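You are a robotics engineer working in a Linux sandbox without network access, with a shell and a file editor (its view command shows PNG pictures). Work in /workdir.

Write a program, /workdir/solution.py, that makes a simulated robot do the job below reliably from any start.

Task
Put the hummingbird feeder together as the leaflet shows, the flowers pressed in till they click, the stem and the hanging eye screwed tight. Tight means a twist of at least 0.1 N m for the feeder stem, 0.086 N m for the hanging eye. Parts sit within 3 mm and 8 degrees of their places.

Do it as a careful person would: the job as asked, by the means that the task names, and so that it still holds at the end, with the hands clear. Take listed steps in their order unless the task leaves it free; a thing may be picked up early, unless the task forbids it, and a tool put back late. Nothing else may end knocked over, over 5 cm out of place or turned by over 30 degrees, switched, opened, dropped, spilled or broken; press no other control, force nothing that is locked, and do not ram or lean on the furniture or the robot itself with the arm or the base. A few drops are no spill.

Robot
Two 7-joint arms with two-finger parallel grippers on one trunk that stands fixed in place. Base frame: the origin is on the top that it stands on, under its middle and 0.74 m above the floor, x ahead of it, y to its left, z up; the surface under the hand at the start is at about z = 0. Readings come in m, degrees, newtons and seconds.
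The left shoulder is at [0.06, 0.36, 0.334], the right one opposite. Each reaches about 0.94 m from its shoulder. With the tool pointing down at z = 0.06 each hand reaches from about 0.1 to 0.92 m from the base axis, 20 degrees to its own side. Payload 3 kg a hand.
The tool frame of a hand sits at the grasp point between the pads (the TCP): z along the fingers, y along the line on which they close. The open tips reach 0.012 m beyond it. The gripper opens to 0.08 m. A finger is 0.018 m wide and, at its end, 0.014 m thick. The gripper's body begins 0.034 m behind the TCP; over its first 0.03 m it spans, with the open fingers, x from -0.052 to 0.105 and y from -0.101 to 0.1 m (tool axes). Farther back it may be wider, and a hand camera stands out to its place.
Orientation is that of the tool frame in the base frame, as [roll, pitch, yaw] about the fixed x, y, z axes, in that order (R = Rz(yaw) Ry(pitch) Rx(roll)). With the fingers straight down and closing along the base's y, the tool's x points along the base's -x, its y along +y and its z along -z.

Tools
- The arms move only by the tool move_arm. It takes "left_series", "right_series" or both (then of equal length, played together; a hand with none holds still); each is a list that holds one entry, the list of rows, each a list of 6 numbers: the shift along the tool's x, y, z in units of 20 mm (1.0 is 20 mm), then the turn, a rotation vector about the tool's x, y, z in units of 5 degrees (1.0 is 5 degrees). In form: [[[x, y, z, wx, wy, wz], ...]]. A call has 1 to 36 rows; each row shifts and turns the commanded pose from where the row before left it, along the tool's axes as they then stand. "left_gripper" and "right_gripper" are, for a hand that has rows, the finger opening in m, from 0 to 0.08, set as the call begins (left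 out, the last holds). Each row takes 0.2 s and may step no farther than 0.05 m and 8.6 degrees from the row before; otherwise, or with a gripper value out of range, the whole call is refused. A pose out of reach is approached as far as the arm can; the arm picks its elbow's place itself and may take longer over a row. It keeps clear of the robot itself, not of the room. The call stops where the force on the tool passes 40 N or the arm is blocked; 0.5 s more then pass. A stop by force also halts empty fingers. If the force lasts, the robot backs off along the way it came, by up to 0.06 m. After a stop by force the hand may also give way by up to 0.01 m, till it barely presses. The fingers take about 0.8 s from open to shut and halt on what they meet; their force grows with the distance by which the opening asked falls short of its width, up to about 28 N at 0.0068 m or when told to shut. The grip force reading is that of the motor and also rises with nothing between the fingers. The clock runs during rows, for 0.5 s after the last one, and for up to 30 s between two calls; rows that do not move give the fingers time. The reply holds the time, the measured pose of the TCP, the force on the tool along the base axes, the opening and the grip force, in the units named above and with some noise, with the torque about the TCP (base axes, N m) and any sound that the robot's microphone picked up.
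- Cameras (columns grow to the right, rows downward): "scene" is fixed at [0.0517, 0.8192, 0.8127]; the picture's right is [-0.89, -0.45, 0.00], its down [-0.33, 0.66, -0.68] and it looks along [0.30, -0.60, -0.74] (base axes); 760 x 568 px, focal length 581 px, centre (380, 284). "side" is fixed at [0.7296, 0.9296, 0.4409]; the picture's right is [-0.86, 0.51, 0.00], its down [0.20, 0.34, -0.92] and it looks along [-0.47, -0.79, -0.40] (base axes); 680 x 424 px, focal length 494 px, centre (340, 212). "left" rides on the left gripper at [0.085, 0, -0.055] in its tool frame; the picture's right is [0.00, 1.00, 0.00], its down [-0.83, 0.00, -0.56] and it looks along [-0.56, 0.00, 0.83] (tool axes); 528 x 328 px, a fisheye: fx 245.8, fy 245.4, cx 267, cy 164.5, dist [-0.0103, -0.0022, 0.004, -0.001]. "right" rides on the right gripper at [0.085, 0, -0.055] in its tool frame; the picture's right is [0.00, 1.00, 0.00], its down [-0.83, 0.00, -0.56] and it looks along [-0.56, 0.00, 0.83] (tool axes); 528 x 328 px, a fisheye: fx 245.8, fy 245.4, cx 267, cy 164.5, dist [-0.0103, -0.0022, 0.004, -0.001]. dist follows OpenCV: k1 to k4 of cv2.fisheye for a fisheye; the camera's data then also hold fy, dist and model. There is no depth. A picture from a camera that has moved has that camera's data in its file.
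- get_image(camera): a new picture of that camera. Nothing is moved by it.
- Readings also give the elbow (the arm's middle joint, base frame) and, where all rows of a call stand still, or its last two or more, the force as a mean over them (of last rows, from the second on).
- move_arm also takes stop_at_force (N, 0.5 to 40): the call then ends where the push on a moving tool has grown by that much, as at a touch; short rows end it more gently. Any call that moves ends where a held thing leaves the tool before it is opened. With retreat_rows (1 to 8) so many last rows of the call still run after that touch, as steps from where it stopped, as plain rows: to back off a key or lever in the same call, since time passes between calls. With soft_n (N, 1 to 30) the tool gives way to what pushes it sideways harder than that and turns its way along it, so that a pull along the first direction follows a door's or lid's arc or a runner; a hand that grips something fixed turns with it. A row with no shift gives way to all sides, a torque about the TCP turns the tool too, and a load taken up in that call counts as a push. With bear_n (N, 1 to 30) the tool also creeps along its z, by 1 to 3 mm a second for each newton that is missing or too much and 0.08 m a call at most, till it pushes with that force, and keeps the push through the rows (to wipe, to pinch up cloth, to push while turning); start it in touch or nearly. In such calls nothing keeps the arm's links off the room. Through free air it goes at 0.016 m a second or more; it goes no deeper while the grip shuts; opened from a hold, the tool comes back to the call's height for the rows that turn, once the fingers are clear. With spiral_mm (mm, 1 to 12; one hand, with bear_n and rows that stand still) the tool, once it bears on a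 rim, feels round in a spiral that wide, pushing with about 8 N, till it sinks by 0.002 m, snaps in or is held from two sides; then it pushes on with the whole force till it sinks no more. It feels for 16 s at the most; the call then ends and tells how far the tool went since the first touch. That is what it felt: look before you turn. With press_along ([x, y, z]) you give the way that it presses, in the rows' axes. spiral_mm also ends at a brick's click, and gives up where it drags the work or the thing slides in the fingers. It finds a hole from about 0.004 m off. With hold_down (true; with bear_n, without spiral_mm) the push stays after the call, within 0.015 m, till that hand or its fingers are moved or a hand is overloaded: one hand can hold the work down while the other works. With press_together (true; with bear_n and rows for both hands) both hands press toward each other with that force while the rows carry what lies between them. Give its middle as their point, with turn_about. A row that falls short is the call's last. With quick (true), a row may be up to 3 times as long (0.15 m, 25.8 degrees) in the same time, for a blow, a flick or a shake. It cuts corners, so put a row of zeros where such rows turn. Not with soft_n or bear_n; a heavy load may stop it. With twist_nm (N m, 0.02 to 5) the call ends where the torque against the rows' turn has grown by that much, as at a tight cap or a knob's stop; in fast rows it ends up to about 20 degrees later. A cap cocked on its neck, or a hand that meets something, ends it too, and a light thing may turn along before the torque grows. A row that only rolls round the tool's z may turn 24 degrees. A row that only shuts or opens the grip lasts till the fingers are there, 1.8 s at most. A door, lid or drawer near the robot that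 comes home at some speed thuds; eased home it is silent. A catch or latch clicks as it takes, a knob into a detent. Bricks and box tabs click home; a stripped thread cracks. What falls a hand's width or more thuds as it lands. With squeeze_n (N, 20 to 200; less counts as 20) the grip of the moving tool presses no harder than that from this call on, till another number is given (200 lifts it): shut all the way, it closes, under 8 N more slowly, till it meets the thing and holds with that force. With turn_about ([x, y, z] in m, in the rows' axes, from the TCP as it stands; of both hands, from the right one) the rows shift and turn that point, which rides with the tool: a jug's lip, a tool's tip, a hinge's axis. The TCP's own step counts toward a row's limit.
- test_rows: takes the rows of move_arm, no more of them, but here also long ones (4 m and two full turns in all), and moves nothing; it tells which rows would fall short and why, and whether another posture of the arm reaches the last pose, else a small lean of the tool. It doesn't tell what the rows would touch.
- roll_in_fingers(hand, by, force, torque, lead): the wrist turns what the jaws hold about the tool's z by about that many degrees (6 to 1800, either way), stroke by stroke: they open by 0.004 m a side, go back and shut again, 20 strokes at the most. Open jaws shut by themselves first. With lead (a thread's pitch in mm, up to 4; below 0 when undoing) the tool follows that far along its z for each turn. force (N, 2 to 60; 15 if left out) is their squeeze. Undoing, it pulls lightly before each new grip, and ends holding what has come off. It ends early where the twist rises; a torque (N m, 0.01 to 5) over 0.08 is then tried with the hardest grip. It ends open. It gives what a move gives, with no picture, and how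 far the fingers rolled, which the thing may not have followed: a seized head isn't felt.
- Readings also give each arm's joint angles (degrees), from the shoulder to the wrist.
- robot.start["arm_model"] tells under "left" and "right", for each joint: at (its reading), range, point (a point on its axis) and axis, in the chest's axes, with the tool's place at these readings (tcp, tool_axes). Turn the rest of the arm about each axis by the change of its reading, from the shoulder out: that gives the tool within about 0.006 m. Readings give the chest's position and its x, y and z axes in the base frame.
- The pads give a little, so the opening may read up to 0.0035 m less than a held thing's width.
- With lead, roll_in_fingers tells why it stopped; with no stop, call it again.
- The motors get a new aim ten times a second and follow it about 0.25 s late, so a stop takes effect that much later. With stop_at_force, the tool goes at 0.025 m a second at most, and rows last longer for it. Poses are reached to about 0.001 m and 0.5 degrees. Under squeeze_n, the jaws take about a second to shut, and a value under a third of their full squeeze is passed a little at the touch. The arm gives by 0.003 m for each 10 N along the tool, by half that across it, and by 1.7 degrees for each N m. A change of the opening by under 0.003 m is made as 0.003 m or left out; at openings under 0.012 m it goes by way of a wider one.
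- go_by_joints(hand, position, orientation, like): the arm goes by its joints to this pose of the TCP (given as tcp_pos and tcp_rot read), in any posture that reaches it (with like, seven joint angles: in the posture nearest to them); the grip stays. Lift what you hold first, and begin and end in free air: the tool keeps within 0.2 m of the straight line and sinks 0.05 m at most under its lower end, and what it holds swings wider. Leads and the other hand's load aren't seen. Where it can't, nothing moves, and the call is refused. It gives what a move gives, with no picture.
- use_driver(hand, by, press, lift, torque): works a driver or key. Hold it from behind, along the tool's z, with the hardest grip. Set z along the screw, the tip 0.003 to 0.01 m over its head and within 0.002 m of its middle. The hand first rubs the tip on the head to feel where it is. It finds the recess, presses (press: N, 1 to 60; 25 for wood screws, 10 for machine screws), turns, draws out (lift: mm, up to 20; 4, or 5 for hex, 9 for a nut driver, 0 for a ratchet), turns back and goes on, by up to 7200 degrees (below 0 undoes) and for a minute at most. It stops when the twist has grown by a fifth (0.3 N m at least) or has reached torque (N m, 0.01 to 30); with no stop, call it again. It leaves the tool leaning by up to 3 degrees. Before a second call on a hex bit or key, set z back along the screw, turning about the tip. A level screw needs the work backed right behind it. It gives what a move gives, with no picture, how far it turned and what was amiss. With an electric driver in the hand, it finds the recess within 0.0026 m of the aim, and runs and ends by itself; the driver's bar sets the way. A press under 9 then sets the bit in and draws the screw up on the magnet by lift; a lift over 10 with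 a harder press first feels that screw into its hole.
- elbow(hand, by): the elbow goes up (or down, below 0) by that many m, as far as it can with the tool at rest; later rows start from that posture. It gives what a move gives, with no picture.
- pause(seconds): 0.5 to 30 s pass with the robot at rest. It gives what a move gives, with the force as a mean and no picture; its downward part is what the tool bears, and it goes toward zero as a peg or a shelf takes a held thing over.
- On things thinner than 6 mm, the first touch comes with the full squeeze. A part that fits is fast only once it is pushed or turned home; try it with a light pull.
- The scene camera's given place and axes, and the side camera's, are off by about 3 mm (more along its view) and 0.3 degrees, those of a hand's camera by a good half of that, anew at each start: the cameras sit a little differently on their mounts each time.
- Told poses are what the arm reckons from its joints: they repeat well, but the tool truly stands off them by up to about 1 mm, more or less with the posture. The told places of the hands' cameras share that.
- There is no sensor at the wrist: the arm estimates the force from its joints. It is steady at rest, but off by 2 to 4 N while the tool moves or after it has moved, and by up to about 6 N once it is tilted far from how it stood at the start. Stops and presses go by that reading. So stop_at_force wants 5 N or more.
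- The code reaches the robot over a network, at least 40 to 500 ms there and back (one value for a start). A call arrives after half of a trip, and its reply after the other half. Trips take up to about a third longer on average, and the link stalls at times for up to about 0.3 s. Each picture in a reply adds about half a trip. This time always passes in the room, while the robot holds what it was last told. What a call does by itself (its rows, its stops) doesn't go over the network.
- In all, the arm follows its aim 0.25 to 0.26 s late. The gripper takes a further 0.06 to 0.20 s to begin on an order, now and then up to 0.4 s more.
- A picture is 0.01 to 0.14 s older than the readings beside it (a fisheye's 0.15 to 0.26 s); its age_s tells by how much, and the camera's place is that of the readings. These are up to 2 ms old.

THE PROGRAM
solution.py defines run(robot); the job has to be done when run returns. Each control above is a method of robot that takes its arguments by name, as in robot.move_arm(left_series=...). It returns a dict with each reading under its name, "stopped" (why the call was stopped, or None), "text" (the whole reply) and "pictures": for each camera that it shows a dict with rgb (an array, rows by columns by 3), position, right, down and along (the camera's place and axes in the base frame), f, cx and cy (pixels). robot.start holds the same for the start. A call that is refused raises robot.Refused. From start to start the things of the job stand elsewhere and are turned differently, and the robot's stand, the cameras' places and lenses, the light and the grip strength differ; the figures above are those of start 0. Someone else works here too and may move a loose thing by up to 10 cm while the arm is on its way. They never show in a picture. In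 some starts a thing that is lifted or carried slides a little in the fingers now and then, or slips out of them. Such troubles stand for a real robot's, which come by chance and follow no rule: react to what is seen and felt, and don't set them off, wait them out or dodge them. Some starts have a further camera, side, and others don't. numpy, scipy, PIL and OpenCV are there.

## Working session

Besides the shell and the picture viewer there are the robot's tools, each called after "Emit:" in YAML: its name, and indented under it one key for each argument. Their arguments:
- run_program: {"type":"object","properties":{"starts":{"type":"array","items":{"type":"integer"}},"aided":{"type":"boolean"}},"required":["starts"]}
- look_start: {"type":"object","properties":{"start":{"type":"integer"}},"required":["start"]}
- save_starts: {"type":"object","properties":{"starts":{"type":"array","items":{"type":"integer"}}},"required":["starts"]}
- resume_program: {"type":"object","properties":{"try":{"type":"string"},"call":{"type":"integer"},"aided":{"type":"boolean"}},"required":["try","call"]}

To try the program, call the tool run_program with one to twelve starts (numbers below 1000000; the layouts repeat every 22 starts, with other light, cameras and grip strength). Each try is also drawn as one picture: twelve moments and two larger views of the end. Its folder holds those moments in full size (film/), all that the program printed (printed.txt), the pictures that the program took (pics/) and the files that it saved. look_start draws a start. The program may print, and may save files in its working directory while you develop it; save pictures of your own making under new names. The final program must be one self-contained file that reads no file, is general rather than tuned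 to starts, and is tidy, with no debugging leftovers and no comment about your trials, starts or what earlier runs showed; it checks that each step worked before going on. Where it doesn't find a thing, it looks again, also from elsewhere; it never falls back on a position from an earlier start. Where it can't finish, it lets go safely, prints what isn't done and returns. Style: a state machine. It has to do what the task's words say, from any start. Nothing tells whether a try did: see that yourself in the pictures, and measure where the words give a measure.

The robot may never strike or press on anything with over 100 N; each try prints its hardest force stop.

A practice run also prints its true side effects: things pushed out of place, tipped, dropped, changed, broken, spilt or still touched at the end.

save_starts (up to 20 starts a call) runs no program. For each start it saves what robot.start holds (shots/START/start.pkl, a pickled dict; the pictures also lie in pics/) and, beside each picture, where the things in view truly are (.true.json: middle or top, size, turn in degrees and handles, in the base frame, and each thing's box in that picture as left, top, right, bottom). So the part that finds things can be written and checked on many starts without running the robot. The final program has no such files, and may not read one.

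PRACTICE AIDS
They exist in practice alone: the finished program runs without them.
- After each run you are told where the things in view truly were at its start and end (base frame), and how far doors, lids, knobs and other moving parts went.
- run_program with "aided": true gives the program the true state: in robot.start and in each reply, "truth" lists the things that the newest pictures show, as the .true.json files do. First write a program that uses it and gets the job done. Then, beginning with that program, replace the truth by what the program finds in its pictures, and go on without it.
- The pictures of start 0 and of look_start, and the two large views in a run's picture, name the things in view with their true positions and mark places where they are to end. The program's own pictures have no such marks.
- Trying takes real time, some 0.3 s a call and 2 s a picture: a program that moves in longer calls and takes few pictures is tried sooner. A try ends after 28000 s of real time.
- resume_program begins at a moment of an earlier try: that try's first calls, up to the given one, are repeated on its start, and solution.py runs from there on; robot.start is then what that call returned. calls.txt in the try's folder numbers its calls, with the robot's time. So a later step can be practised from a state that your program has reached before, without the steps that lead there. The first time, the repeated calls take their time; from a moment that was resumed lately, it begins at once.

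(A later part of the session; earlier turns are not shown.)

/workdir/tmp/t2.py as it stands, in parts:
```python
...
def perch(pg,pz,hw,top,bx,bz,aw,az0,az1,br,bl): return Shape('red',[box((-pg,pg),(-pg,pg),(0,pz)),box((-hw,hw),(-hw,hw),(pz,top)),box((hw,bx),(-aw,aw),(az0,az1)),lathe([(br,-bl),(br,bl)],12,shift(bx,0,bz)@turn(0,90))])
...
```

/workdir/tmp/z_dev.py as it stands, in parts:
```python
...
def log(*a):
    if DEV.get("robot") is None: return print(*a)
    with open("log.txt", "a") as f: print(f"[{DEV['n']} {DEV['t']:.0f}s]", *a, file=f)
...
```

Emit:
run_program:
  starts: [0,10,11,12]
  aided: true

```text
start 0: the program ran to its end; ended at 1831 s after 1256 calls; force stops 0; side effects: none; picture: runs/030_start0/film.png
truly, at the start (base frame, m): feeder basin middle [0.214, 0.117, 0.032], turned -170.0 degrees; feeder cover middle [0.22, 0.371, 0.011], turned -176.0 degrees; perch middle [0.338, -0.113, 0.026], turned -90.0 degrees; perch middle [0.484, -0.134, 0.009], turned -71.0 degrees; perch middle [0.408, -0.377, 0.009], turned -153.0 degrees; perch middle [0.342, -0.37, 0.014], turned 53.0 degrees; rain guard middle [0.411, 0.348, 0.024], turned -76.0 degrees; bead middle [0.464, 0.543, 0.009], turned 73.0 degrees; ant moat middle [0.287, 0.542, 0.015], turned -139.0 degrees; feeding flower middle [0.447, 0.06, 0.012], turned 130.0 degrees; feeding flower middle [0.176, -0.184, 0.012], turned 155.0 degrees; feeding flower middle [0.169, -0.317, 0.012], turned -168.0 degrees; feeding flower middle [0.424, -0.007, 0.012], turned -10.0 degrees; feeder stem middle [0.408, -0.168, 0.081], turned -90.0 degrees; hanging eye middle [0.567, 0.463, 0.012], turned 135.0 degrees; leaflet middle [0.631, 0.032, 0.133], turned -91.0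 degrees
truly, at the end (base frame, m): feeder basin middle [0.214, 0.122, 0.032], turned -164.0 degrees; feeder cover middle [0.214, 0.122, 0.045], turned -160.0 degrees; perch middle [0.242, 0.022, 0.028], turned -74.0 degrees; perch middle [0.185, 0.222, 0.028], turned 106.0 degrees; perch middle [0.114, 0.093, 0.028], turned -164.0 degrees; perch middle [0.313, 0.15, 0.028], turned 16.0 degrees; rain guard middle [0.214, 0.121, 0.126], turned -143.0 degrees; bead middle [0.214, 0.122, 0.159], turned -20.0 degrees; ant moat middle [0.214, 0.122, 0.183], turned 123.0 degrees; feeding flower middle [0.232, 0.072, 0.044], turned 117.0 degrees; feeding flower middle [0.264, 0.14, 0.044], turned 105.0 degrees; feeding flower middle [0.196, 0.172, 0.044], turned -81.0 degrees; feeding flower middle [0.164, 0.104, 0.044], turned -71.0 degrees; feeder stem middle [0.214, 0.122, 0.131], turned -137.0 degrees; hanging eye middle [0.214, 0.122, 0.218], turned 157.0 degrees
seated 14 t 1831 cpu 173 ['286 fetch: the feeder cover has left the fingers', '412 fetch: the feeding flower has left the fingers', '958 align: the ant moat and its place cannot be made out', '1013 hand_over: the hanging eye has left the fingers'] 4

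start 10: the program ran to its end; ended at 2177 s after 1521 calls; force stops 5, the hardest at 40 N; side effects: none; picture: runs/030_start10/film.png
truly, at the start (base frame, m): feeder basin middle [0.256, -0.116, 0.032], turned 174.0 degrees; feeder cover middle [0.164, 0.112, 0.011], turned 93.0 degrees; perch middle [0.251, -0.555, 0.009], turned -168.0 degrees; perch middle [0.529, -0.189, 0.009], turned -46.0 degrees; perch middle [0.204, -0.637, 0.009], turned -169.0 degrees; perch middle [0.194, -0.465, 0.009], turned -138.0 degrees; rain guard middle [0.542, 0.146, 0.024], turned 90.0 degrees; bead middle [0.408, 0.236, 0.009], turned -109.0 degrees; ant moat middle [0.247, 0.384, 0.015], turned -131.0 degrees; feeding flower middle [0.52, -0.109, 0.012], turned 62.0 degrees; feeding flower middle [0.431, -0.101, 0.012], turned 51.0 degrees; feeding flower middle [0.194, -0.368, 0.012], turned 60.0 degrees; feeding flower middle [0.264, -0.266, 0.012], turned 76.0 degrees; feeder stem middle [0.446, -0.37, 0.081], turned -96.0 degrees; hanging eye middle [0.47, 0.002, 0.012], turned -123.0 degrees; drying block middle [0.369, -0.399, 0.013], turned -96.0 degrees
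truly, at the end (base frame, m): feeder basin middle [0.255, -0.135, 0.032], turned 79.0 degrees; feeder cover middle [0.255, -0.135, 0.045], turned -12.0 degrees; perch middle [0.153, -0.115, 0.028], turned 169.0 degrees; perch middle [0.275, -0.033, 0.028], turned 79.0 degrees; perch middle [0.236, -0.237, 0.028], turned -101.0 degrees; perch middle [0.357, -0.154, 0.028], turned -11.0 degrees; rain guard middle [0.255, -0.134, 0.126], turned -110.0 degrees; bead middle [0.255, -0.134, 0.159], turned 55.0 degrees; ant moat middle [0.254, -0.135, 0.183], turned -175.0 degrees; feeding flower middle [0.266, -0.083, 0.044], turned -129.0 degrees; feeding flower middle [0.243, -0.186, 0.044], turned -52.0 degrees; feeding flower middle [0.203, -0.123, 0.044], turned 82.0 degrees; feeding flower middle [0.306, -0.146, 0.044], turned -81.0 degrees; feeder stem middle [0.255, -0.135, 0.131], turned -163.0 degrees; hanging eye middle [0.255, -0.135, 0.218], turned 71.0 degrees; drying block middle [0.369, -0.399, 0.013], turned -96.0 degrees
seated 14 t 2177 cpu 166 ['102 put_down: the right arm has no way for its next move', '519 insert: the feeding flower does not go into its place', '673 insert: the feeding flower does not go into its place', '765 fetch: the feeder stem has left the fingers', '808 choose: no feeding flower is to be seen'] 8

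start 11: the program ran to its end; ended at 1172 s after 755 calls; force stops 0; side effects: none; picture: runs/030_start11/film.png
truly, at the start (base frame, m): feeder basin middle [0.258, -0.216, 0.032], turned 2.0 degrees; feeder cover middle [0.182, 0.037, 0.011], turned -46.0 degrees; perch middle [0.462, -0.216, 0.009], turned 56.0 degrees; perch middle [0.239, -0.503, 0.026], turned -42.0 degrees; perch middle [0.559, -0.49, 0.009], turned 47.0 degrees; perch middle [0.474, -0.422, 0.009], turned -125.0 degrees; rain guard middle [0.428, 0.072, 0.024], turned -83.0 degrees; bead middle [0.418, -0.089, 0.009], turned 71.0 degrees; ant moat middle [0.395, 0.318, 0.015], turned 160.0 degrees; feeding flower middle [0.344, -0.672, 0.012], turned 102.0 degrees; feeding flower middle [0.482, -0.326, 0.012], turned -137.0 degrees; feeding flower middle [0.173, -0.543, 0.012], turned 168.0 degrees; feeding flower middle [0.21, -0.592, 0.012], turned -83.0 degrees; feeder stem middle [0.408, -0.468, 0.081], turned -90.0 degrees; hanging eye middle [0.435, 0.24, 0.012], turned 50.0 degrees; drying block middle [0.335, -0.505, 0.013], turned -90.0 degrees
truly, at the end (base frame, m): feeder basin middle [0.258, -0.216, 0.032], turned 2.0 degrees; feeder cover middle [0.182, 0.037, 0.011], turned -46.0 degrees; perch middle [0.254, -0.113, 0.028], turned 92.0 degrees; perch middle [0.362, -0.213, 0.028], turned 2.0 degrees; perch middle [0.558, -0.575, 0.009], turned 159.0 degrees; perch middle [0.155, -0.22, 0.028], turned -178.0 degrees; rain guard middle [0.428, 0.072, 0.024], turned -83.0 degrees; bead middle [0.418, -0.089, 0.009], turned 71.0 degrees; ant moat middle [0.395, 0.318, 0.015], turned 160.0 degrees; feeding flower middle [0.344, -0.672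, 0.012], turned 102.0 degrees; feeding flower middle [0.482, -0.326, 0.012], turned -137.0 degrees; feeding flower middle [0.173, -0.543, 0.012], turned 168.0 degrees; feeding flower middle [0.21, -0.592, 0.012], turned -83.0 degrees; feeder stem middle [0.408, -0.468, 0.081], turned -90.0 degrees; hanging eye middle [0.435, 0.24, 0.012], turned 50.0 degrees; drying block middle [0.335, -0.505, 0.013], turned -90.0 degrees
Not done: 1 x perch
Not done: 1 x feeder cover
Not done: 4 x feeding flower
Not done: 1 x feeder stem
Not done: 1 x rain guard
Not done: 1 x bead
Not done: 1 x ant moat
Not done: 1 x hanging eye
The last setback: the perch has left the fingers
seated 3 t 1172 cpu 82 ['654 fetch: the perch has left the fingers'] 1

start 12: the program ran to its end; ended at 2210 s after 1325 calls; force stops 0; side effects: none; picture: runs/030_start12/film.png
truly, at the start (base frame, m): feeder basin middle [0.353, -0.25, 0.032], turned -2.0 degrees; feeder cover middle [0.213, -0.01, 0.011], turned 29.0 degrees; perch middle [0.466, -0.508, 0.014], turned 101.0 degrees; perch middle [0.295, -0.709, 0.009], turned -135.0 degrees; perch middle [0.119, -0.461, 0.009], turned 75.0 degrees; perch middle [0.185, -0.377, 0.009], turned -54.0 degrees; rain guard middle [0.448, 0.003, 0.024], turned -87.0 degrees; bead middle [0.471, 0.235, 0.009], turned 145.0 degrees; ant moat middle [0.31, 0.169, 0.015], turned -127.0 degrees; feeding flower middle [0.361, -0.112, 0.012], turned -118.0 degrees; feeding flower middle [0.502, -0.465, 0.012], turned 73.0 degrees; feeding flower middle [0.223, -0.545, 0.014], turned -122.0 degrees; feeding flower middle [0.172, -0.636, 0.012], turned -114.0 degrees; feeder stem middle [0.408, -0.468, 0.081], turned -90.0 degrees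; hanging eye middle [0.422, 0.177, 0.012], turned -166.0 degrees; leaflet middle [0.657, -0.205, 0.133], turned -89.0 degrees
truly, at the end (base frame, m): feeder basin middle [0.348, -0.264, 0.032], turned -1.0 degrees; feeder cover middle [0.348, -0.264, 0.045], turned -1.0 degrees; perch middle [0.244, -0.262, 0.028], turned 179.0 degrees; perch middle [0.451, -0.266, 0.028], turned -1.0 degrees; perch middle [0.346, -0.367, 0.028], turned -91.0 degrees; perch middle [0.35, -0.16, 0.028], turned 89.0 degrees; rain guard middle [0.348, -0.264, 0.126], turned -110.0 degrees; bead middle [0.348, -0.263, 0.159], turned 114.0 degrees; ant moat middle [0.348, -0.263, 0.183], turned 87.0 degrees; feeding flower middle [0.401, -0.265, 0.044], turned -109.0 degrees; feeding flower middle [0.348, -0.211, 0.044], turned 139.0 degrees; feeding flower middle [0.295, -0.263, 0.044], turned -31.0 degrees; feeding flower middle [0.347, -0.317, 0.044], turned -41.0 degrees; feeder stem middle [0.348, -0.264, 0.131], turned 165.0 degrees; hanging eye middle [0.348, -0.264, 0.218], turned 157.0 degrees; drying block middle [0.335, -0.506, 0.013], turned -90.0 degrees
seated 14 t 2210 cpu 182 ['219 fetch: the fingers missed the perch', '307 fetch: the feeder stem has left the fingers', '440 fetch: the fingers missed the perch', '468 choose: no perch is to be seen', '1117 inspect: the hanging eye cannot be made out'] 5
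```

```bash
cd /workdir
grep -v '  fit\|TRUE' runs/030_start11/log.txt | cut -c1-170 | head -120
```

```text
[26 38s]   survey [(' cover', 181, 36), (' guard', 427, 71), ('r stem', 407, -468), ('perch', 460, -218), ('perch', 556, -493), ('perch', 474, -420), ('perch', 235, -502)
[26 38s] SURVEY -> CHOOSE  cpu 6
[26 38s] CHOOSE -> INSPECT  cpu 0
[32 53s] INSPECT -> FETCH ('perch', array([ 0.46, -0.22,  0.01]), 'tilt 36') cpu 1
[44 75s] FETCH -> ALIGN left cpu 1
[56 92s] ALIGN -> INSERT  cpu 1
[57 95s] INSERT -> RELEASE  cpu 0
[60 99s] RELEASE -> CHECK  cpu 0
[63 100s] CHECK -> CHOOSE  cpu 0
[63 100s] CHOOSE -> INSPECT  cpu 0
[76 129s] INSPECT -> FETCH ('perch', array([ 0.24, -0.5 ,  0.03]), 'tilt 2') cpu 4
[87 151s] FETCH -> ALIGN right cpu 1
[101 171s] ALIGN -> INSERT  cpu 1
[102 173s] INSERT -> RELEASE  cpu 0
[105 177s] RELEASE -> CHECK  cpu 0
[108 179s] CHECK -> CHOOSE  cpu 0
[108 179s] CHOOSE -> INSPECT  cpu 0
[118 200s] INSPECT -> FETCH ('perch', array([ 0.47, -0.42,  0.01]), 'tilt 36') cpu 2
[128 218s] FETCH -> PUT_DOWN right cpu 1
[134 228s] PUT_DOWN -> INSPECT  cpu 0
[140 236s] INSPECT -> FETCH ('perch', array([ 0.5 , -0.22,  0.01]), 'tilt 36') cpu 1
[151 256s] FETCH -> ALIGN left cpu 1
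[164 277s] ALIGN -> INSERT  cpu 1
[165 279s] INSERT -> RELEASE  cpu 0
[168 283s] RELEASE -> CHECK  cpu 0
[171 284s] CHECK -> CHOOSE  cpu 0
[171 284s] CHOOSE -> INSPECT  cpu 0
[182 307s] INSPECT -> FETCH ('perch', array([ 0.56, -0.49,  0.01]), 'tilt 36') cpu 1
[191 319s] FETCH -> PUT_DOWN right cpu 1
[197 328s] PUT_DOWN -> INSPECT  cpu 0
[204 338s] INSPECT -> FETCH ('perch', array([ 0.56, -0.58,  0.01]), 'tilt 35') cpu 1
[213 353s] FETCH -> PUT_DOWN right cpu 1
[219 361s] PUT_DOWN -> INSPECT  cpu 0
[226 371s] INSPECT -> FETCH ('perch', array([ 0.56, -0.58,  0.01]), 'tilt 36') cpu 1
[235 385s] FETCH -> PUT_DOWN right cpu 1
[241 394s] PUT_DOWN -> INSPECT  cpu 0
[248 404s] INSPECT -> FETCH ('perch', array([ 0.56, -0.58,  0.01]), 'tilt 36') cpu 1
[257 418s] FETCH -> PUT_DOWN right cpu 1
[263 426s] PUT_DOWN -> INSPECT  cpu 0
[269 435s] INSPECT -> FETCH ('perch', array([ 0.56, -0.58,  0.01]), 'tilt 36') cpu 1
[279 451s] FETCH -> PUT_DOWN right cpu 1
[285 459s] PUT_DOWN -> INSPECT  cpu 0
[293 471s] INSPECT -> FETCH ('perch', array([ 0.56, -0.58,  0.01]), 'tilt 35') cpu 1
[302 485s] FETCH -> PUT_DOWN right cpu 1
[308 494s] PUT_DOWN -> INSPECT  cpu 0
[315 504s] INSPECT -> FETCH ('perch', array([ 0.56, -0.58,  0.01]), 'tilt 35') cpu 1
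[324 518s] FETCH -> PUT_DOWN right cpu 1
[330 526s] PUT_DOWN -> INSPECT  cpu 0
[336 534s] INSPECT -> FETCH ('perch', array([ 0.56, -0.58,  0.01]), 'tilt 36') cpu 1
[346 550s] FETCH -> PUT_DOWN right cpu 1
[352 558s] PUT_DOWN -> INSPECT  cpu 0
[360 570s] INSPECT -> FETCH ('perch', array([ 0.56, -0.58,  0.01]), 'tilt 36') cpu 1
[369 584s] FETCH -> PUT_DOWN right cpu 1
[375 593s] PUT_DOWN -> INSPECT  cpu 0
[382 603s] INSPECT -> FETCH ('perch', array([ 0.56, -0.58,  0.01]), 'tilt 35') cpu 1
[391 618s] FETCH -> PUT_DOWN right cpu 1
[397 627s] PUT_DOWN -> INSPECT  cpu 0
[405 638s] INSPECT -> FETCH ('perch', array([ 0.56, -0.58,  0.01]), 'tilt 36') cpu 1
[414 652s] FETCH -> PUT_DOWN right cpu 1
[420 661s] PUT_DOWN -> INSPECT  cpu 0
[427 671s] INSPECT -> FETCH ('perch', array([ 0.56, -0.58,  0.01]), 'tilt 35') cpu 1
[436 686s] FETCH -> PUT_DOWN right cpu 1
[442 694s] PUT_DOWN -> INSPECT  cpu 0
[450 706s] INSPECT -> FETCH ('perch', array([ 0.56, -0.58,  0.01]), 'tilt 35') cpu 1
[459 720s] FETCH -> PUT_DOWN right cpu 1
[465 728s] PUT_DOWN -> INSPECT  cpu 0
[472 738s] INSPECT -> FETCH ('perch', array([ 0.56, -0.58,  0.01]), 'tilt 36') cpu 1
[481 752s] FETCH -> PUT_DOWN right cpu 1
[487 761s] PUT_DOWN -> INSPECT  cpu 0
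[494 771s] INSPECT -> FETCH ('perch', array([ 0.56, -0.58,  0.01]), 'tilt 35') cpu 1
[503 785s] FETCH -> PUT_DOWN right cpu 1
[509 794s] PUT_DOWN -> INSPECT  cpu 0
[516 804s] INSPECT -> FETCH ('perch', array([ 0.56, -0.57,  0.01]), 'tilt 35') cpu 1
[525 818s] FETCH -> PUT_DOWN right cpu 1
[531 826s] PUT_DOWN -> INSPECT  cpu 0
[538 836s] INSPECT -> FETCH ('perch', array([ 0.56, -0.57,  0.01]), 'tilt 35') cpu 1
[547 851s] FETCH -> PUT_DOWN right cpu 1
[553 860s] PUT_DOWN -> INSPECT  cpu 0
[559 868s] INSPECT -> FETCH ('perch', array([ 0.56, -0.58,  0.01]), 'tilt 36') cpu 1
[568 883s] FETCH -> PUT_DOWN right cpu 1
[574 891s] PUT_DOWN -> INSPECT  cpu 0
[581 901s] INSPECT -> FETCH ('perch', array([ 0.56, -0.57,  0.01]), 'tilt 36') cpu 1
[590 914s] FETCH -> PUT_DOWN right cpu 1
[596 923s] PUT_DOWN -> INSPECT  cpu 0
[603 932s] INSPECT -> FETCH ('perch', array([ 0.56, -0.57,  0.01]), 'tilt 36') cpu 1
[612 947s] FETCH -> PUT_DOWN right cpu 1
[618 955s] PUT_DOWN -> INSPECT  cpu 0
[624 964s] INSPECT -> FETCH ('perch', array([ 0.56, -0.58,  0.01]), 'tilt 36') cpu 1
[633 979s] FETCH -> PUT_DOWN right cpu 1
[639 987s] PUT_DOWN -> INSPECT  cpu 0
[647 999s] INSPECT -> FETCH ('perch', array([ 0.56, -0.57,  0.01]), 'tilt 35') cpu 1
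[654 1012s] FETCH SETBACK the perch has left the fingers 
[658 1020s] RECOVER -> SURVEY  cpu 0
[681 1051s]   survey [(' cover', 181, 36), (' guard', 427, 71), ('r stem', 407, -468), ('perch', 559, -559), ('flower', 480, -326), ('flower', 208, -593), ('flower', 174,
[681 1051s] SURVEY -> CHOOSE  cpu 7
[681 1051s] CHOOSE -> INSPECT  cpu 0
[688 1069s] INSPECT -> FETCH ('perch', array([ 0.56, -0.56,  0.01]), 'tilt 36') cpu 1
[697 1082s] FETCH -> PUT_DOWN right cpu 1
[703 1094s] PUT_DOWN -> INSPECT  cpu 0
[710 1104s] INSPECT -> FETCH ('perch', array([ 0.56, -0.57,  0.01]), 'tilt 35') cpu 1
[719 1117s] FETCH -> PUT_DOWN right cpu 1
[725 1126s] PUT_DOWN -> INSPECT  cpu 0
[732 1136s] INSPECT -> FETCH ('perch', array([ 0.56, -0.57,  0.01]), 'tilt 35') cpu 1
[741 1150s] FETCH -> PUT_DOWN right cpu 1
[747 1158s] PUT_DOWN -> INSPECT  cpu 0
[754 1168s] INSPECT -> FETCH ('perch', array([ 0.56, -0.58,  0.01]), 'tilt 36') cpu 1
[755 1172s] FINISH -> DONE  cpu 0
```

View /workdir/runs/030_start11/film.png

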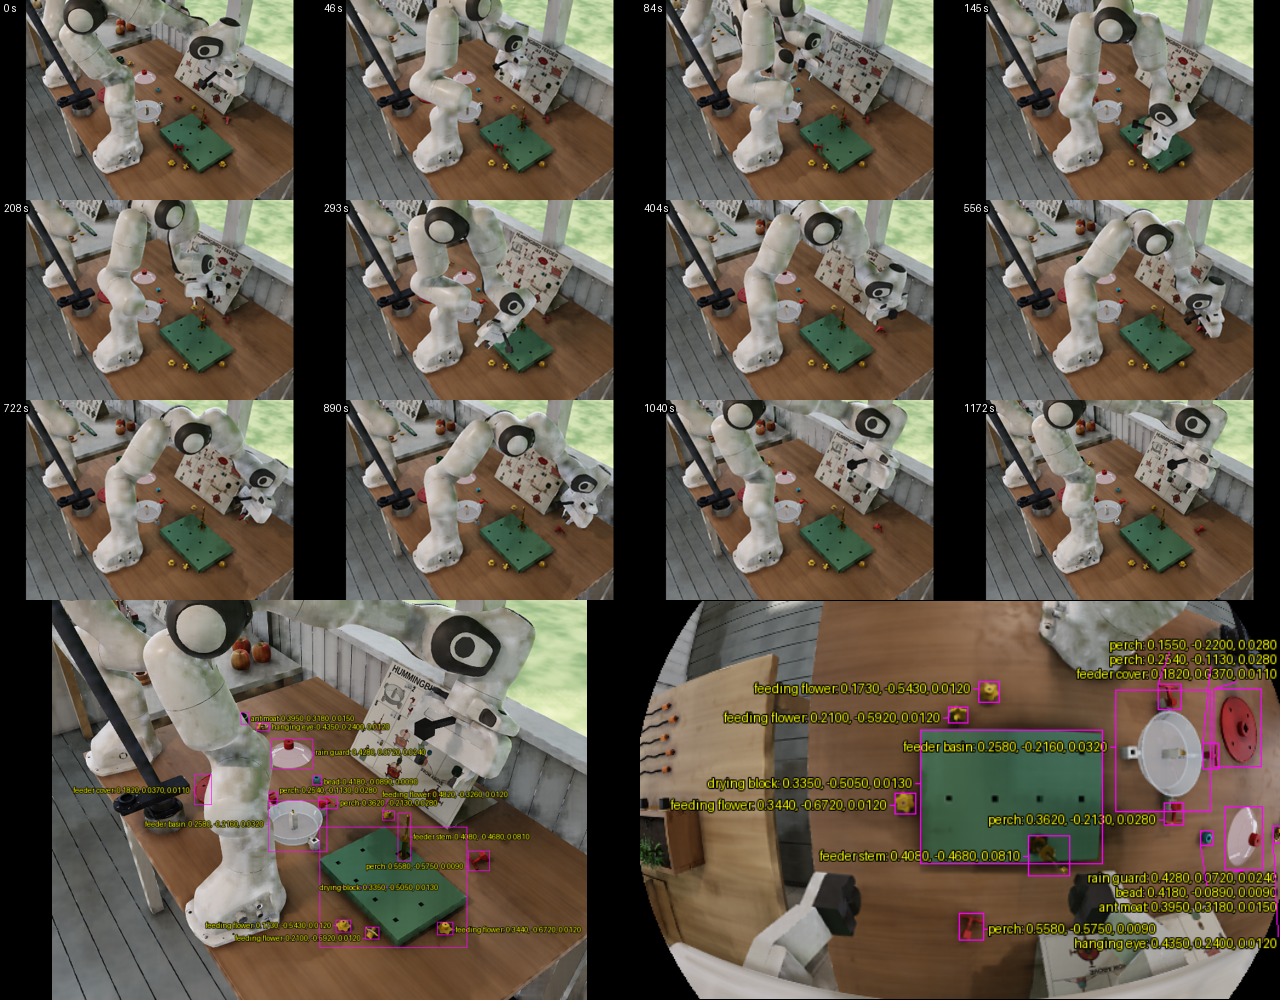

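```bash
cd /workdir; cat > tmp/lg.sh <<'E'
#!/bin/bash
# condensed log: lg.sh RUN
grep -v '  fit\|TRUE\|  survey\|CHOOSE ->\|RELEASE ->\|SURVEY ->\|RECOVER ->' /workdir/runs/$1/log.txt | sed -E 's/ +cpu [0-9]$//; s/array\(\[ ?//; s/\]\)//; s/ [0-9]+s\]/]/; s/feeding //; s/feeder //; s/INSPECT -> FETCH /I/; s/ALIGN -> INSERT/A/; s/INSERT -> RELEASE/In/; s/CHECK -> CHOOSE/ok/; s/FETCH -> ALIGN /F/; s/ +/ /g; s/[\x27]//g' | cut -c1-${2:-110} | tr '\n' ' ' | sed 's/ok /ok\n/g'; echo
E
chmod +x tmp/lg.sh; tmp/lg.sh 030_start0; tmp/lg.sh 030_start10;  tmp/lg.sh 030_start12
```

```text
[31] I(perch, 0.34, -0.11, 0.03, tilt 3) [40] Fright [52] A [53] In [59] ok
[68] I(perch, 0.48, -0.13, 0.01, tilt 36) [68] FETCH -> MAKE_ROOM right [68] MAKE_ROOM -> CHOOSE [75] I(perch, 0.34, -0.38, 0.01, tilt 90) [86] FETCH -> HAND_OVER left [103] HAND_OVER -> ALIGN [119] A [120] In [126] ok
[138] I(perch, 0.41, -0.38, 0.01, tilt 36) [147] Fright [161] A [162] In [168] ok
[178] I(perch, 0.48, -0.13, 0.01, tilt 36) [178] FETCH -> MAKE_ROOM right [178] MAKE_ROOM -> INSPECT [186] I(stem, 0.41, -0.17, 0.05, tilt 1) [195] FETCH -> PUT_DOWN right [201] PUT_DOWN -> INSPECT [208] INSPECT -> CHOOSE (stem, 0.56, -0.31, 0.04, tilt 0) [215] I(perch, 0.48, -0.13, 0.01, tilt 35) [226] FETCH -> PUT_DOWN left [232] PUT_DOWN -> INSPECT [238] I(perch, 0.47, 0.2 , 0.01, tilt 35) [250] Fright [261] A [262] In [268] ok
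[277] I(cover, 0.22, 0.37, 0.01, tilt 0) [286] FETCH SETBACK the cover has left the fingers  [322] I(cover, 0.24, 0.36, 0.01, tilt 0) [331] Fright [342] A [345] In [351] ok
[361] I(flower, 0.45, 0.06, 0.01, tilt 0) [370] Fright [381] A [388] In [394] ok
[401] I(flower, 0.42, -0.01, 0.01, tilt 0) [412] FETCH SETBACK the flower has left the fingers  [446] I(flower, 0.18, -0.18, 0.01, tilt 180) [455] FETCH -> HAND_OVER left [472] HAND_OVER -> ALIGN [484] A [486] In [492] ok
[501] I(flower, 0.17, -0.32, 0.01, tilt 0) [501] FETCH -> MAKE_ROOM right [501] MAKE_ROOM -> CHOOSE [509] INSPECT -> CHOOSE (hanging eye, 0.56, 0.46, 0.01, tilt 91) [516] I(flower, 0.41, -0.01, 0.01, tilt 37) [525] Fleft [538] A [540] In [546] ok
[554] I(flower, 0.17, -0.32, 0.01, tilt 0) [554] FETCH -> MAKE_ROOM left [554] MAKE_ROOM -> INSPECT [563] I(stem, 0.56, -0.31, 0.04, tilt 0) [575] FETCH -> RAKE right [584] RAKE -> PUT_DOWN [590] PUT_DOWN -> INSPECT [597] INSPECT -> CHOOSE (stem, 0.56, -0.31, 0.04, tilt 0) [601] INSPECT -> CHOOSE (flower, 0.17, -0.19, 0.01, tilt 0) [610] I(flower, 0.15, -0.27, 0.01, tilt 34) [610] FETCH -> MAKE_ROOM right [610] MAKE_ROOM -> CHOOSE [616] I(flower, 0.15, -0.27, 0.01, tilt 34) [616] FETCH -> MAKE_ROOM right [616] MAKE_ROOM -> INSPECT [625] I(stem, 0.56, -0.31, 0.04, tilt 0) [634] FETCH -> RAKE right [642] RAKE -> PUT_DOWN [648] PUT_DOWN -> INSPECT [655] INSPECT -> CHOOSE (stem, 0.56, -0.31, 0.04, tilt 0) [659] INSPECT -> CHOOSE (flower, 0.12, -0.15, 0.01, tilt 0) [669] I(flower, 0.11, -0.2 , 0.01, tilt 36) [680] Fleft [694] A [696] In [702] ok
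[714] I(stem, 0.56, -0.31, 0.04, tilt 0) [723] Fright [738] A [739] INSERT -> START_THREAD [749] START_THREAD -> RELEASE [815] SCREW -> TIGHTEN [841] TIGHTEN -> CHECK_SCREW [847] CHECK_SCREW -> CHOOSE [854] I(rain guard, 0.41, 0.35, 0.04, tilt 0) [865] Fleft [880] A [881] In [887] ok
[896] INSPECT -> CHOOSE (ant moat, 0.29, 0.54, 0.01, tilt 0) [902] I(bead, 0.46, 0.54, 0.01, tilt 0) [911] Fleft [923] A [926] In [932] ok
[941] I(ant moat, 0.29, 0.54, 0.01, tilt 0) [950] Fleft [958] ALIGN SETBACK the ant moat and its place cannot be made out  [987] A [988] In [994] ok
[1003] I(hanging eye, 0.56, 0.46, 0.01, tilt 90) [1012] FETCH -> HAND_OVER left [1013] HAND_OVER SETBACK the hanging eye has left the fingers  [1048] I(hanging eye, 0.55, 0.35, 0.01, tilt 91) [1057] FETCH -> HAND_OVER left [1075] HAND_OVER -> ALIGN [1089] A [1090] INSERT -> START_THREAD [1100] START_THREAD -> RELEASE [1185] SCREW -> TIGHTEN [1202] TIGHTEN -> SCREW [1222] SCREW -> TIGHTEN [1248] TIGHTEN -> CHECK_SCREW [1254] CHECK_SCREW -> CHOOSE [1256] FINISH -> DONE 
[31] I(perch, 0.53, -0.19, 0.01, tilt 35) [40] FETCH -> PUT_DOWN right [46] PUT_DOWN -> INSPECT [52] I(perch, 0.35, 0.09, 0.01, tilt 36) [61] Fright [75] A [76] In [82] ok
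[94] I(perch, 0.2 , -0.46, 0.01, tilt 36) [102] FETCH -> PUT_DOWN right [102] REFUSED go_by_joints was refused: it found no way there; nothing moved right [ -43.9 10.3 -15.2 158.8 -1 [102] REFUSED go_by_joints was refused: it found no way there; nothing moved right [ -43.9 10.3 -15.2 158.8 -1 [102] REFUSED go_by_joints was refused: it found no way there; nothing moved right [ -43.9 10.3 -15.2 158.8 -1 [102] REFUSED go_by_joints was refused: it found no way there; nothing moved right [ -43.9 10.3 -15.2 158.8 -1 [102] PUT_DOWN SETBACK the right arm has no way for its next move  [102] REFUSED go_by_joints was refused: it found no way there; nothing moved right [ -43.9 10.3 -15.2 158.8 -1 [102] REFUSED go_by_joints was refused: it found no way there; nothing moved right [ -43.9 10.3 -15.2 158.8 -1 [102] REFUSED go_by_joints was refused: it found no way there; nothing moved right [ -43.9 10.3 -15.2 158.8 -1 [109] PUT_DOWN -> INSPECT [115] I(perch, 0.42, -0.62, 0.01, tilt 35) [125] Fright [139] A [140] In [146] ok
[156] I(perch, 0.25, -0.56, 0.01, tilt 35) [163] FETCH -> PUT_DOWN right [169] PUT_DOWN -> INSPECT [175] I(perch, 0.41, -0.63, 0.01, tilt 35) [184] Fright [198] A [199] In [205] ok
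[215] I(perch, 0.2 , -0.64, 0.01, tilt 35) [225] Fright [239] A [240] In [246] ok
[254] I(cover, 0.16, 0.11, 0.01, tilt 0) [263] Fright [276] A [277] In [283] ok
[294] I(flower, 0.26, -0.27, 0.01, tilt 0) [304] Fleft [317] A [319] In [325] ok
[334] I(flower, 0.43, -0.1 , 0.01, tilt 0) [343] Fleft [354] A [356] In [362] ok
[369] INSPECT -> CHOOSE (hanging eye, 0.47, 0. , 0.01, tilt 91) [375] I(flower, 0.52, -0.11, 0.01, tilt 0) [384] Fleft [396] A [519] INSERT SETBACK the flower does not go into its place  [550] A [673] INSERT SETBACK the flower does not go into its place  [690] ALIGN -> HAND_OVER [690] HAND_OVER -> PUT_DOWN [697] PUT_DOWN -> INSPECT [703] I(flower, 0.38, 0.09, 0.01, tilt 0) [714] Fright [727] A [729] In [735] ok
[743] I(flower, 0.19, -0.37, 0.01, tilt 0) [743] FETCH -> MAKE_ROOM right [743] MAKE_ROOM -> CHOOSE [749] I(flower, 0.19, -0.37, 0.01, tilt 0) [749] FETCH -> MAKE_ROOM right [749] MAKE_ROOM -> INSPECT [758] I(stem, 0.45, -0.37, 0.05, tilt 0) [765] FETCH SETBACK the stem has left the fingers  [799] INSPECT -> CHOOSE (hanging eye, 0.47, 0. , 0.01, tilt 90) [808] INSPECT -> CHOOSE (hanging eye, 0.2 , -0.36, 0.01, tilt 55) [808] CHOOSE SETBACK no flower is to be seen  [841] INSPECT -> CHOOSE (hanging eye, 0.47, -0. , 0.01, tilt 90) [850] I(flower, 0.19, -0.37, 0.01, tilt 0) [850] FETCH -> MAKE_ROOM right [850] MAKE_ROOM -> INSPECT [860] I(stem, 0.45, -0.37, 0.05, tilt 0) [869] FETCH -> RAKE right [878] RAKE -> PUT_DOWN [886] PUT_DOWN -> INSPECT [893] INSPECT -> CHOOSE (stem, 0.23, 0.18, 0.04, tilt 1) [900] I(flower, 0.2 , -0.5 , 0.01, tilt 34) [909] Fright [921] A [925] In [931] ok
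[940] I(stem, 0.23, 0.18, 0.04, tilt 1) [951] Fright [965] A [966] INSERT -> START_THREAD [976] START_THREAD -> RELEASE [1041] SCREW -> TIGHTEN [1068] TIGHTEN -> CHECK_SCREW [1074] CHECK_SCREW -> CHOOSE [1080] I(rain guard, 0.54, 0.15, 0.04, tilt 0) [1092] Fright [1105] A [1106] In [1112] ok
[1119] I(bead, 0.41, 0.24, 0.01, tilt 0) [1131] Fright [1143] A [1144] In [1150] ok
[1159] I(ant moat, 0.25, 0.38, 0.01, tilt 0) [1159] FETCH -> MAKE_ROOM right [1159] MAKE_ROOM SETBACK there is no room to take the ant moat  [1195] I(ant moat, 0.25, 0.38, 0.01, tilt 0) [1205] Fright [1216] A [1217] In [1223] ok
[1230] I(hanging eye, 0.47, -0. , 0.01, tilt 90) [1239] FETCH -> HAND_OVER right [1256] HAND_OVER -> ALIGN [1269] A [1270] INSERT -> START_THREAD [1279] START_THREAD SETBACK the thread of the hanging eye has not caught  [1310] A [1311] INSERT -> START_THREAD [1321] START_THREAD -> RELEASE [1411] SCREW -> TIGHTEN [1431] TIGHTEN -> SCREW [1451] SCREW -> TIGHTEN [1454] TIGHTEN SETBACK the cannot be made out  [1507] TIGHTEN -> CHECK_SCREW [1512] CHECK_SCREW -> CHOOSE [1514] FINISH -> DONE 
[33] I(perch, 0.18, -0.38, 0.01, tilt 36) [33] FETCH -> MAKE_ROOM None [33] MAKE_ROOM -> CHOOSE [43] I(perch, 0.47, -0.51, 0.01, tilt 90) [54] FETCH -> HAND_OVER right [54] HAND_OVER -> PUT_DOWN [60] PUT_DOWN -> INSPECT [66] I(perch, 0.56, -0.55, 0.01, tilt 90) [75] FETCH -> HAND_OVER right [93] HAND_OVER -> ALIGN [105] A [106] In [112] ok
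[120] I(perch, 0.12, -0.46, 0.01, tilt 35) [120] FETCH -> MAKE_ROOM left [120] MAKE_ROOM -> CHOOSE [126] I(perch, 0.3 , -0.71, 0.01, tilt 35) [136] Fright [149] A [150] In [156] ok
[164] I(perch, 0.18, -0.38, 0.01, tilt 36) [164] FETCH -> MAKE_ROOM right [164] MAKE_ROOM -> INSPECT [174] I(stem, 0.41, -0.47, 0.05, tilt 0) [184] FETCH -> RAKE right [193] RAKE -> PUT_DOWN [199] PUT_DOWN -> INSPECT [206] INSPECT -> CHOOSE (stem, 0.56, -0.61, 0.04, tilt 0) [213] I(perch, 0.17, -0.47, 0.02, tilt 98) [219] FETCH SETBACK the fingers missed the perch  [253] I(perch, 0.17, -0.45, 0.01, tilt 36) [262] Fright [276] A [277] In [283] ok
[293] I(perch, 0.12, -0.46, 0.01, tilt 35) [293] FETCH -> MAKE_ROOM right [293] MAKE_ROOM -> INSPECT [300] I(stem, 0.56, -0.61, 0.04, tilt 0) [307] FETCH SETBACK the stem has left the fingers  [340] I(perch, 0.12, -0.46, 0.01, tilt 36) [340] FETCH -> MAKE_ROOM right [340] MAKE_ROOM -> INSPECT [347] I(stem, 0.56, -0.61, 0.04, tilt 0) [356] FETCH -> RAKE right [363] RAKE -> PUT_DOWN [369] PUT_DOWN -> INSPECT [376] INSPECT -> CHOOSE (stem, 0.56, -0.61, 0.04, tilt 0) [380] INSPECT -> CHOOSE (perch, 0.05, -0.57, 0.01, tilt 0) [386] I(perch, 0.12, -0.46, 0.01, tilt 36) [386] FETCH -> MAKE_ROOM right [386] MAKE_ROOM -> INSPECT [393] I(stem, 0.56, -0.61, 0.04, tilt 1) [402] FETCH -> RAKE right [410] RAKE -> PUT_DOWN [417] PUT_DOWN -> INSPECT [424] INSPECT -> CHOOSE (stem, 0.56, -0.61, 0.04, tilt 0) [427] INSPECT -> CHOOSE (perch, 0.05, -0.57, 0.01, tilt 0) [433] I(perch, 0.05, -0.54, 0.01, tilt 36) [440] FETCH SETBACK the fingers missed the perch  [468] CHOOSE SETBACK no perch is to be seen  [502] I(perch, 0.04, -0.57, 0.01, tilt 35) [511] FETCH -> PUT_DOWN right [517] PUT_DOWN -> INSPECT [523] I(perch, 0.32, -0.73, 0.01, tilt 35) [532] Fright [545] A [546] In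 [552] ok
[561] I(cover, 0.21, -0.01, 0.01, tilt 0) [570] Fright [582] A [583] In [589] ok
[596] I(flower, 0.36, -0.11, 0.01, tilt 0) [605] Fleft [619] A [624] In [630] ok
[643] I(flower, 0.5 , -0.47, 0.01, tilt 0) [652] Fright [666] A [668] In [674] ok
[685] I(flower, 0.22, -0.55, 0.01, tilt 53) [697] FETCH -> PUT_DOWN right [705] PUT_DOWN -> INSPECT [711] I(flower, 0.3 , 0.02, 0.01, tilt 35) [723] Fleft [735] A [802] In [808] ok
[816] I(flower, 0.17, -0.64, 0.01, tilt 0) [825] Fright [838] A [840] In [846] ok
[856] I(stem, 0.56, -0.61, 0.04, tilt 0) [865] Fright [878] A [879] INSERT -> START_THREAD [889] START_THREAD -> RELEASE [954] SCREW -> TIGHTEN [982] TIGHTEN -> CHECK_SCREW [988] CHECK_SCREW -> CHOOSE [994] I(rain guard, 0.45, 0. , 0.04, tilt 0) [1004] Fright [1017] A [1018] In [1024] ok
[1032] INSPECT -> CHOOSE (ant moat, 0.31, 0.17, 0.01, tilt 0) [1038] I(bead, 0.47, 0.23, 0.01, tilt 0) [1051] Fright [1064] A [1065] In [1071] ok
[1078] I(ant moat, 0.31, 0.17, 0.01, tilt 0) [1091] Fright [1102] A [1103] In [1109] ok
[1117] INSPECT SETBACK the hanging eye cannot be made out  [1151] I(hanging eye, 0.42, 0.17, 0.01, tilt 90) [1160] FETCH -> HAND_OVER right [1177] HAND_OVER -> ALIGN [1190] A [1191] INSERT -> START_THREAD [1201] START_THREAD -> RELEASE [1291] SCREW -> TIGHTEN [1317] TIGHTEN -> CHECK_SCREW [1323] CHECK_SCREW -> CHOOSE [1325] FINISH -> DONE 
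```

```bash
cd /workdir; cat > tmp/mv.sh <<'E'
#!/bin/bash
# mv.sh RUN a b
awk -v a=$2 -v b=$3 '$1 ~ /^[0-9]+$/ && $1>=a && $1<=b' /workdir/runs/$1/moves.txt | sed -E "s/'head pan, tilt': [^]]*\],? ?//; s/'stops so far': [^,}]*,? ?//; s/ +/ /g; s/\{\}//g; s/move_arm/mv/; s/go_by_joints/gj/; s/'//g" | cut -c1-${4:-170}
E
chmod +x tmp/mv.sh; tmp/mv.sh 030_start0 283 286; tmp/mv.sh 030_start0 409 412; tmp/mv.sh 030_start0 1008 1013; tmp/mv.sh 030_start10 762 765; tmp/mv.sh 030_start12 304 307; tmp/mv.sh 030_start11 651 654; echo; tmp/mv.sh 030_start10 378 404; awk '$1>="[384" && $1<="[396"' runs/030_start10/log.txt | grep '^\[3[89][0-9] ' | cut -c1-220
```

```text
283 mv right {right_gripper: 0.05} [240.9 367.1 45.5] F [-2.8 -0.4 1.4] M [ 0.26 -0.46 -0.08] gap 50.0 0.0 
284 mv right {stop_at_force: 10} [221.7 371. 23. ] F [-2.5 -0.3 2.6] M [ 0.23 -0.5 -0.07] gap 50.0 0.0 
285 mv right {squeeze_n: 200, right_gripper: 0.0} [221.8 371. 23.1] F [-2.5 -0.6 2.9] M [ 0.19 -0.37 -0.05] gap 33.3 28.3 
286 mv right  [221.9 371. 93.6] F [-3.1 -1.8 1.8] M [ 0.23 -0.51 -0.27] gap 0.0 19.5 stopped in row 3 (right hand): the held thing left the tool; the comma {stopped in ro
409 mv left {left_gripper: 0.0294} [424.8 -7.2 55.8] F [-1.9 -1. -0.9] M [ 0.02 -0.04 0.07] gap 29.1 0.1 
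410 mv left {stop_at_force: 10} [424.4 -7.5 25.7] F [-0.3 -0.9 0.7] M [-0.02 0.24 0.17] gap 29.1 0.0 
411 mv left {squeeze_n: 200, left_gripper: 0.0} [424.4 -7.4 25.7] F [-0.3 -0.8 0.8] M [0. 0.23 0.19] gap 12.9 27.7 
412 mv left  [424.5 -6.9 96. ] F [ 1.3 -1.9 -0.4] M [ 0.15 0.29 -0.09] gap 0.0 21.8 stopped in row 3 (left hand): the held thing left the tool; the comman {stopped in row
1008 mv left {stop_at_force: 10} [557.6 452.5 14.3] F [ 1.3 0.3 -1.1] M [0.02 0.28 0.04] gap 39.9 0.2 
1009 mv left {squeeze_n: 200, left_gripper: 0.0} [557.6 452.5 14.4] F [ 1.4 0.2 -0.8] M [0.04 0.29 0.03] gap 23.1 28.6 
1010 mv left  [556.3 452.8 84.5] F [-0.7 -1. -0.4] M [ 0.11 0.45 -0.06] gap 23.1 28.0 
1011 pause {seconds: 0.5} 
1013 gj left  [570.2 416.4 108.9] F [-0.2 0.2 -0.3] M [-0.12 0.25 0.04] gap 0.0 21.7 stopped (left hand): the held thing left the tool; the commanded pose {stopped (left 
762 mv right {right_gripper: 0.0218} [ 445.8 -370.1 161.1] F [ 0. 1.5 -0.8] M [-0.26 0.18 -0.16] gap 22.0 0.1 {the hardest at 40 N}
763 mv right {stop_at_force: 10} [ 445.4 -369.7 131. ] F [ 1.2 1.2 -0.2] M [-0.11 0.41 -0.12] gap 22.0 0.0 {the hardest at 40 N}
764 mv right {squeeze_n: 200, right_gripper: 0.0} [ 445.3 -369.7 131. ] F [ 1.4 1.1 -0.1] M [-0.07 0.42 -0.13] gap 5.9 28.9 {the hardest at 40 N}
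765 mv right  [ 445.2 -370. 201.8] F [-0.3 1.8 -0.9] M [-0.28 0.18 -0.29] gap 0.0 22.7 stopped in row 3 (right hand): the held thing left the tool; the comma {the hardest
304 mv right {right_gripper: 0.0218} [ 558.9 -608.8 156.4] F [-2.5 0.3 2.4] M [-0.02 -0.13 -0.21] gap 21.6 0.1 
305 mv right {stop_at_force: 10} [ 559.5 -608.7 126. ] F [-0.6 -0.1 0.4] M [ 0.09 -0.18 -0.17] gap 21.6 0.0 
306 mv right {squeeze_n: 200, right_gripper: 0.0} [ 559.5 -608.7 126. ] F [-0.5 -0.2 0.7] M [ 0.11 -0.19 -0.17] gap 6.1 27.7 
307 mv right  [ 559.4 -609. 195.9] F [ 0. 0.6 -2. ] M [-0.15 -0.1 -0.05] gap 0.0 21.1 stopped in row 3 (right hand): the held thing left the tool; the comma {stopped in r
651 mv right {right_gripper: 0.0282} [ 566.9 -577.2 59.3] F [1.8 0.9 0.8] M [ 0.05 0.2 -0.06] gap 27.9 0.2 
652 mv right {stop_at_force: 10} [ 561.7 -574.8 29.8] F [0.7 0.7 1.3] M [-0.05 -0.1 0.04] gap 27.9 0.0 
653 mv right {squeeze_n: 200, right_gripper: 0.0} [ 561.6 -574.8 29.9] F [0.6 0.8 1.3] M [-0.05 -0.1 0.03] gap 12.2 35.8 
654 mv right  [ 561.9 -574.9 100.2] F [ 1.1 0.7 -0.2] M [ 0.19 0.03 -0.18] gap 0.0 28.3 stopped in row 3 (right hand): the held thing left the tool; the comma {stopped in

379 mv left {left_gripper: 0.0294} [ 521.1 -109.3 54.9] F [ 0.9 -0.8 -2.1] M [ 0.07 0.17 -0.09] gap 29.7 0.1 
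380 mv left {stop_at_force: 10} [ 520.2 -108.6 25.3] F [-0.1 0.3 -1.3] M [-0.04 0.16 -0.02] gap 29.7 0.0 
381 mv left {squeeze_n: 200, left_gripper: 0.0} [ 520.2 -108.6 25.3] F [-0.1 0.3 -1.2] M [-0.05 0.16 -0.02] gap 12.9 28.9 
382 mv left  [ 520.2 -108.5 95. ] F [ 1.3 0. -2.3] M [-0.03 0.23 -0.11] gap 12.9 28.9 
383 pause {seconds: 0.5} 
385 gj left  [ 204. -108.4 196.5] F [-0.1 -0.4 -0.5] M [ 0.14 0.08 -0.08] gap 12.9 29.1 
386 gj left  [ 204.4 -109.1 106.8] F [0.7 0. 2.2] M [-0.02 0.15 0.06] gap 12.6 29.2 
387 gj right  [382.6 -43.1 107.3] F [1.3 1.2 0.2] M [-0.31 0.31 -0.13] gap 80.1 0.1 
388 mv left  [ 204.9 -108.4 106.4] F [0.2 0. 1.4] M [-0.02 0.04 0.09] gap 12.6 28.9 
389 pause {seconds: 0.5} 
392 mv left  [ 204.4 -108.6 73.7] F [-0.5 3.3 0.6] M [-0.42 0. 0.04] gap 12.6 28.9 
393 pause {seconds: 0.5} 
396 mv left  [ 203.3 -108.4 69.6] F [ 0.2 0.6 -0.2] M [-0.1 0.1 0.08] gap 12.6 29.1 
397 mv left {stop_at_force: 10} [ 203.7 -108.8 65. ] F [-1.8 -0.3 -1.6] M [-0.01 -0.11 -0.07] gap 12.9 28.6 stopped in row 1 (left hand): the force on the tool changed by
398 mv left  [ 203.8 -109.3 64.9] F [-2.3 2.8 8.2] M [ 0.13 -0.07 -0.06] gap 12.9 29.3 
399 mv left  [ 203.8 -109.2 64.9] F [-1.7 0. -1.5] M [ 0.01 -0.11 -0.05] gap 12.6 28.5 
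400 mv left  [ 202.6 -107.3 69.7] F [ 0.4 0. -3.4] M [-0.03 0.03 -0.12] gap 12.6 28.9 
401 mv left {stop_at_force: 10} [ 203. -107.8 65. ] F [-0.9 -0.2 -0.3] M [-0.12 -0.08 -0.08] gap 12.6 28.7 stopped in row 1 (left hand): the force on the tool changed by 
402 mv left  [ 203.2 -108.2 64.9] F [0.3 0.8 8.3] M [-0.11 0.07 -0.09] gap 12.6 29.0 
403 mv left  [ 203. -108. 64.9] F [-0.2 0.2 -1.2] M [-0.07 -0.03 -0.11] gap 12.6 29.4 
404 mv left  [ 203.9 -109.6 69.9] F [-0.5 0.4 -2.2] M [-0.12 0.08 -0.11] gap 12.6 28.8 
[384 558s]   fit | FLOWER d[-0.27  0.26  0.23] r[-0.03 -0.17 -0.59] sup[0.62] n[38]
[384 558s]   fit | FLOWER d[-1.51  0.15  1.25] r[ 0.11 -2.52  0.69] sup[0.7] n[42]
[384 558s] FETCH -> ALIGN left cpu 1
[391 569s]   fit | FLOWER d[ 0.36 -0.15  0.16] r[-0.33  0.18  2.64] sup[0.47 0.56] n[27 48]
[391 569s]   fit | FLOWER d[-1.4  -0.57  0.72] r[-5.41  5.37  9.84] sup[0.71 0.73] n[41 54]
[391 569s]   fit | FLOWER d[ 0.21 -0.34 -0.41] r[0.03 0.29 1.52] sup[0.72 0.61] n[43 45] | COVER d[-0.06 -0.2  -0.31] r[-0.08  0.28  0.07] sup[0.88 0.68] n[153 145]
[395 572s]   fit | FLOWER d[ 0.03  0.   -0.24] r[ 0.14 -0.17  0.75] sup[0.77 0.5 ] n[46 37]
[395 572s]   fit | FLOWER d[ 0.55  0.02 -0.57] r[ 2.65 -1.87  2.8 ] sup[0.79 0.49] n[48 37]
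[395 572s]   fit | FLOWER d[ 0.44 -1.85  6.07] r[ 2.23 -2.68  1.02] sup[0.62 0.48] n[38 47]
[395 572s]   fit | FLOWER d[ 0.55  0.83 -3.97] r[ 2.38 -1.64  2.7 ] sup[0.79 0.46] n[48 34]
[395 572s]   fit | FLOWER d[-1.09  2.56 -2.04] r[ 7.1  -0.2   2.49] sup[0.61 0.43] n[33 49]
[395 572s]   fit | FLOWER d[-0.83  2.12 -0.96] r[ 2.74 -2.42  2.54] sup[0.79 0.47] n[48 38]
[395 572s]   fit | FLOWER d[ 0.3   0.6  -0.82] r[-6.01 -8.62  1.78] sup[0.8  0.47] n[49 36]
[395 572s]   fit | FLOWER d[-1.08  2.22  0.48] r[ 9.19 -0.62  4.  ] sup[0.6  0.49] n[32 62]
[395 572s]   fit | FLOWER d[-0.89  1.33  1.49] r[ 2.36 -2.49  1.31] sup[0.68 0.52] n[41 47]
[395 572s]   fit | FLOWER d[ 0.3  -0.01  1.74] r[-5.97 -8.78  1.69] sup[0.84 0.49] n[51 38]
[395 572s]   fit | FLOWER d[ 0.23  0.63 -1.76] r[8.54 0.24 3.15] sup[0.61 0.45] n[33 50]
[395 572s]   fit | FLOWER d[ 0.55  0.02 -0.57] r[ 2.65 -1.87  2.8 ] sup[0.79 0.49] n[48 37]
[395 572s]   fit | FLOWER d[ 1.79 -1.61 -0.61] r[-6.05 -8.44  1.75] sup[0.77 0.48] n[47 36]
[395 572s]   fit | FLOWER d[0.28 0.09 0.71] r[ 9.44 -0.1   3.88] sup[0.59 0.5 ] n[32 62]
[395 572s]   fit | FLOWER d[ 0.65 -0.77  1.75] r[ 2.73 -2.32  2.45] sup[0.79 0.48] n[48 39]
[395 572s]   fit | FLOWER d[ 1.72 -2.16  2.03] r[-5.85 -8.65  1.81] sup[0.8  0.47] n[49 36]
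[395 572s]   fit | FLOWER d[ 0.77 -0.44 -0.9 ] r[11.89  4.81  3.13] sup[0.8  0.51] n[48 40]
[395 572s]   fit | FLOWER d[ 1.94 -2.08 -0.19] r[ 2.63 -1.68  2.77] sup[0.79 0.47] n[48 35]
[395 572s]   fit | FLOWER d[ 3.28 -3.77 -0.44] r[-5.93 -8.52  1.1 ] sup[0.77 0.43] n[47 32]
[395 572s]   fit | FLOWER d[ 1.18 -1.73  1.19] r[10.    2.27  2.6 ] sup[0.56 0.39] n[32 38]
[395 572s]   fit | FLOWER d[ 1.99 -2.75  2.24] r[ 2.87 -1.9   2.85] sup[0.82 0.49] n[50 37]
[395 572s]   fit | FLOWER d[ 3.22 -4.36  2.24] r[-5.9  -8.6   1.52] sup[0.79 0.46] n[48 35]
[395 572s]   fit | FLOWER d[ 0.44 -0.57 -0.81] r[0.14 0.03 0.44] sup[0.75 0.34] n[44 26] | COVER d[-0.06  0.01  0.32] r[-0.13  0.38 -0.23] sup[0.82 0.69] n[146 146]
[396 575s] ALIGN -> INSERT  cpu 2
```

```bash
cd /workdir; export OMP_NUM_THREADS=1 OPENBLAS_NUM_THREADS=1; cat tmp/s1.py; python tmp/s1.py 030_start10 384 391 395 549 734
```

```text
exec(open('tmp/lib.py').read())
showfits(sys.argv[1],list(map(int,sys.argv[2:])) or range(99999),size=300,cols=4)
```

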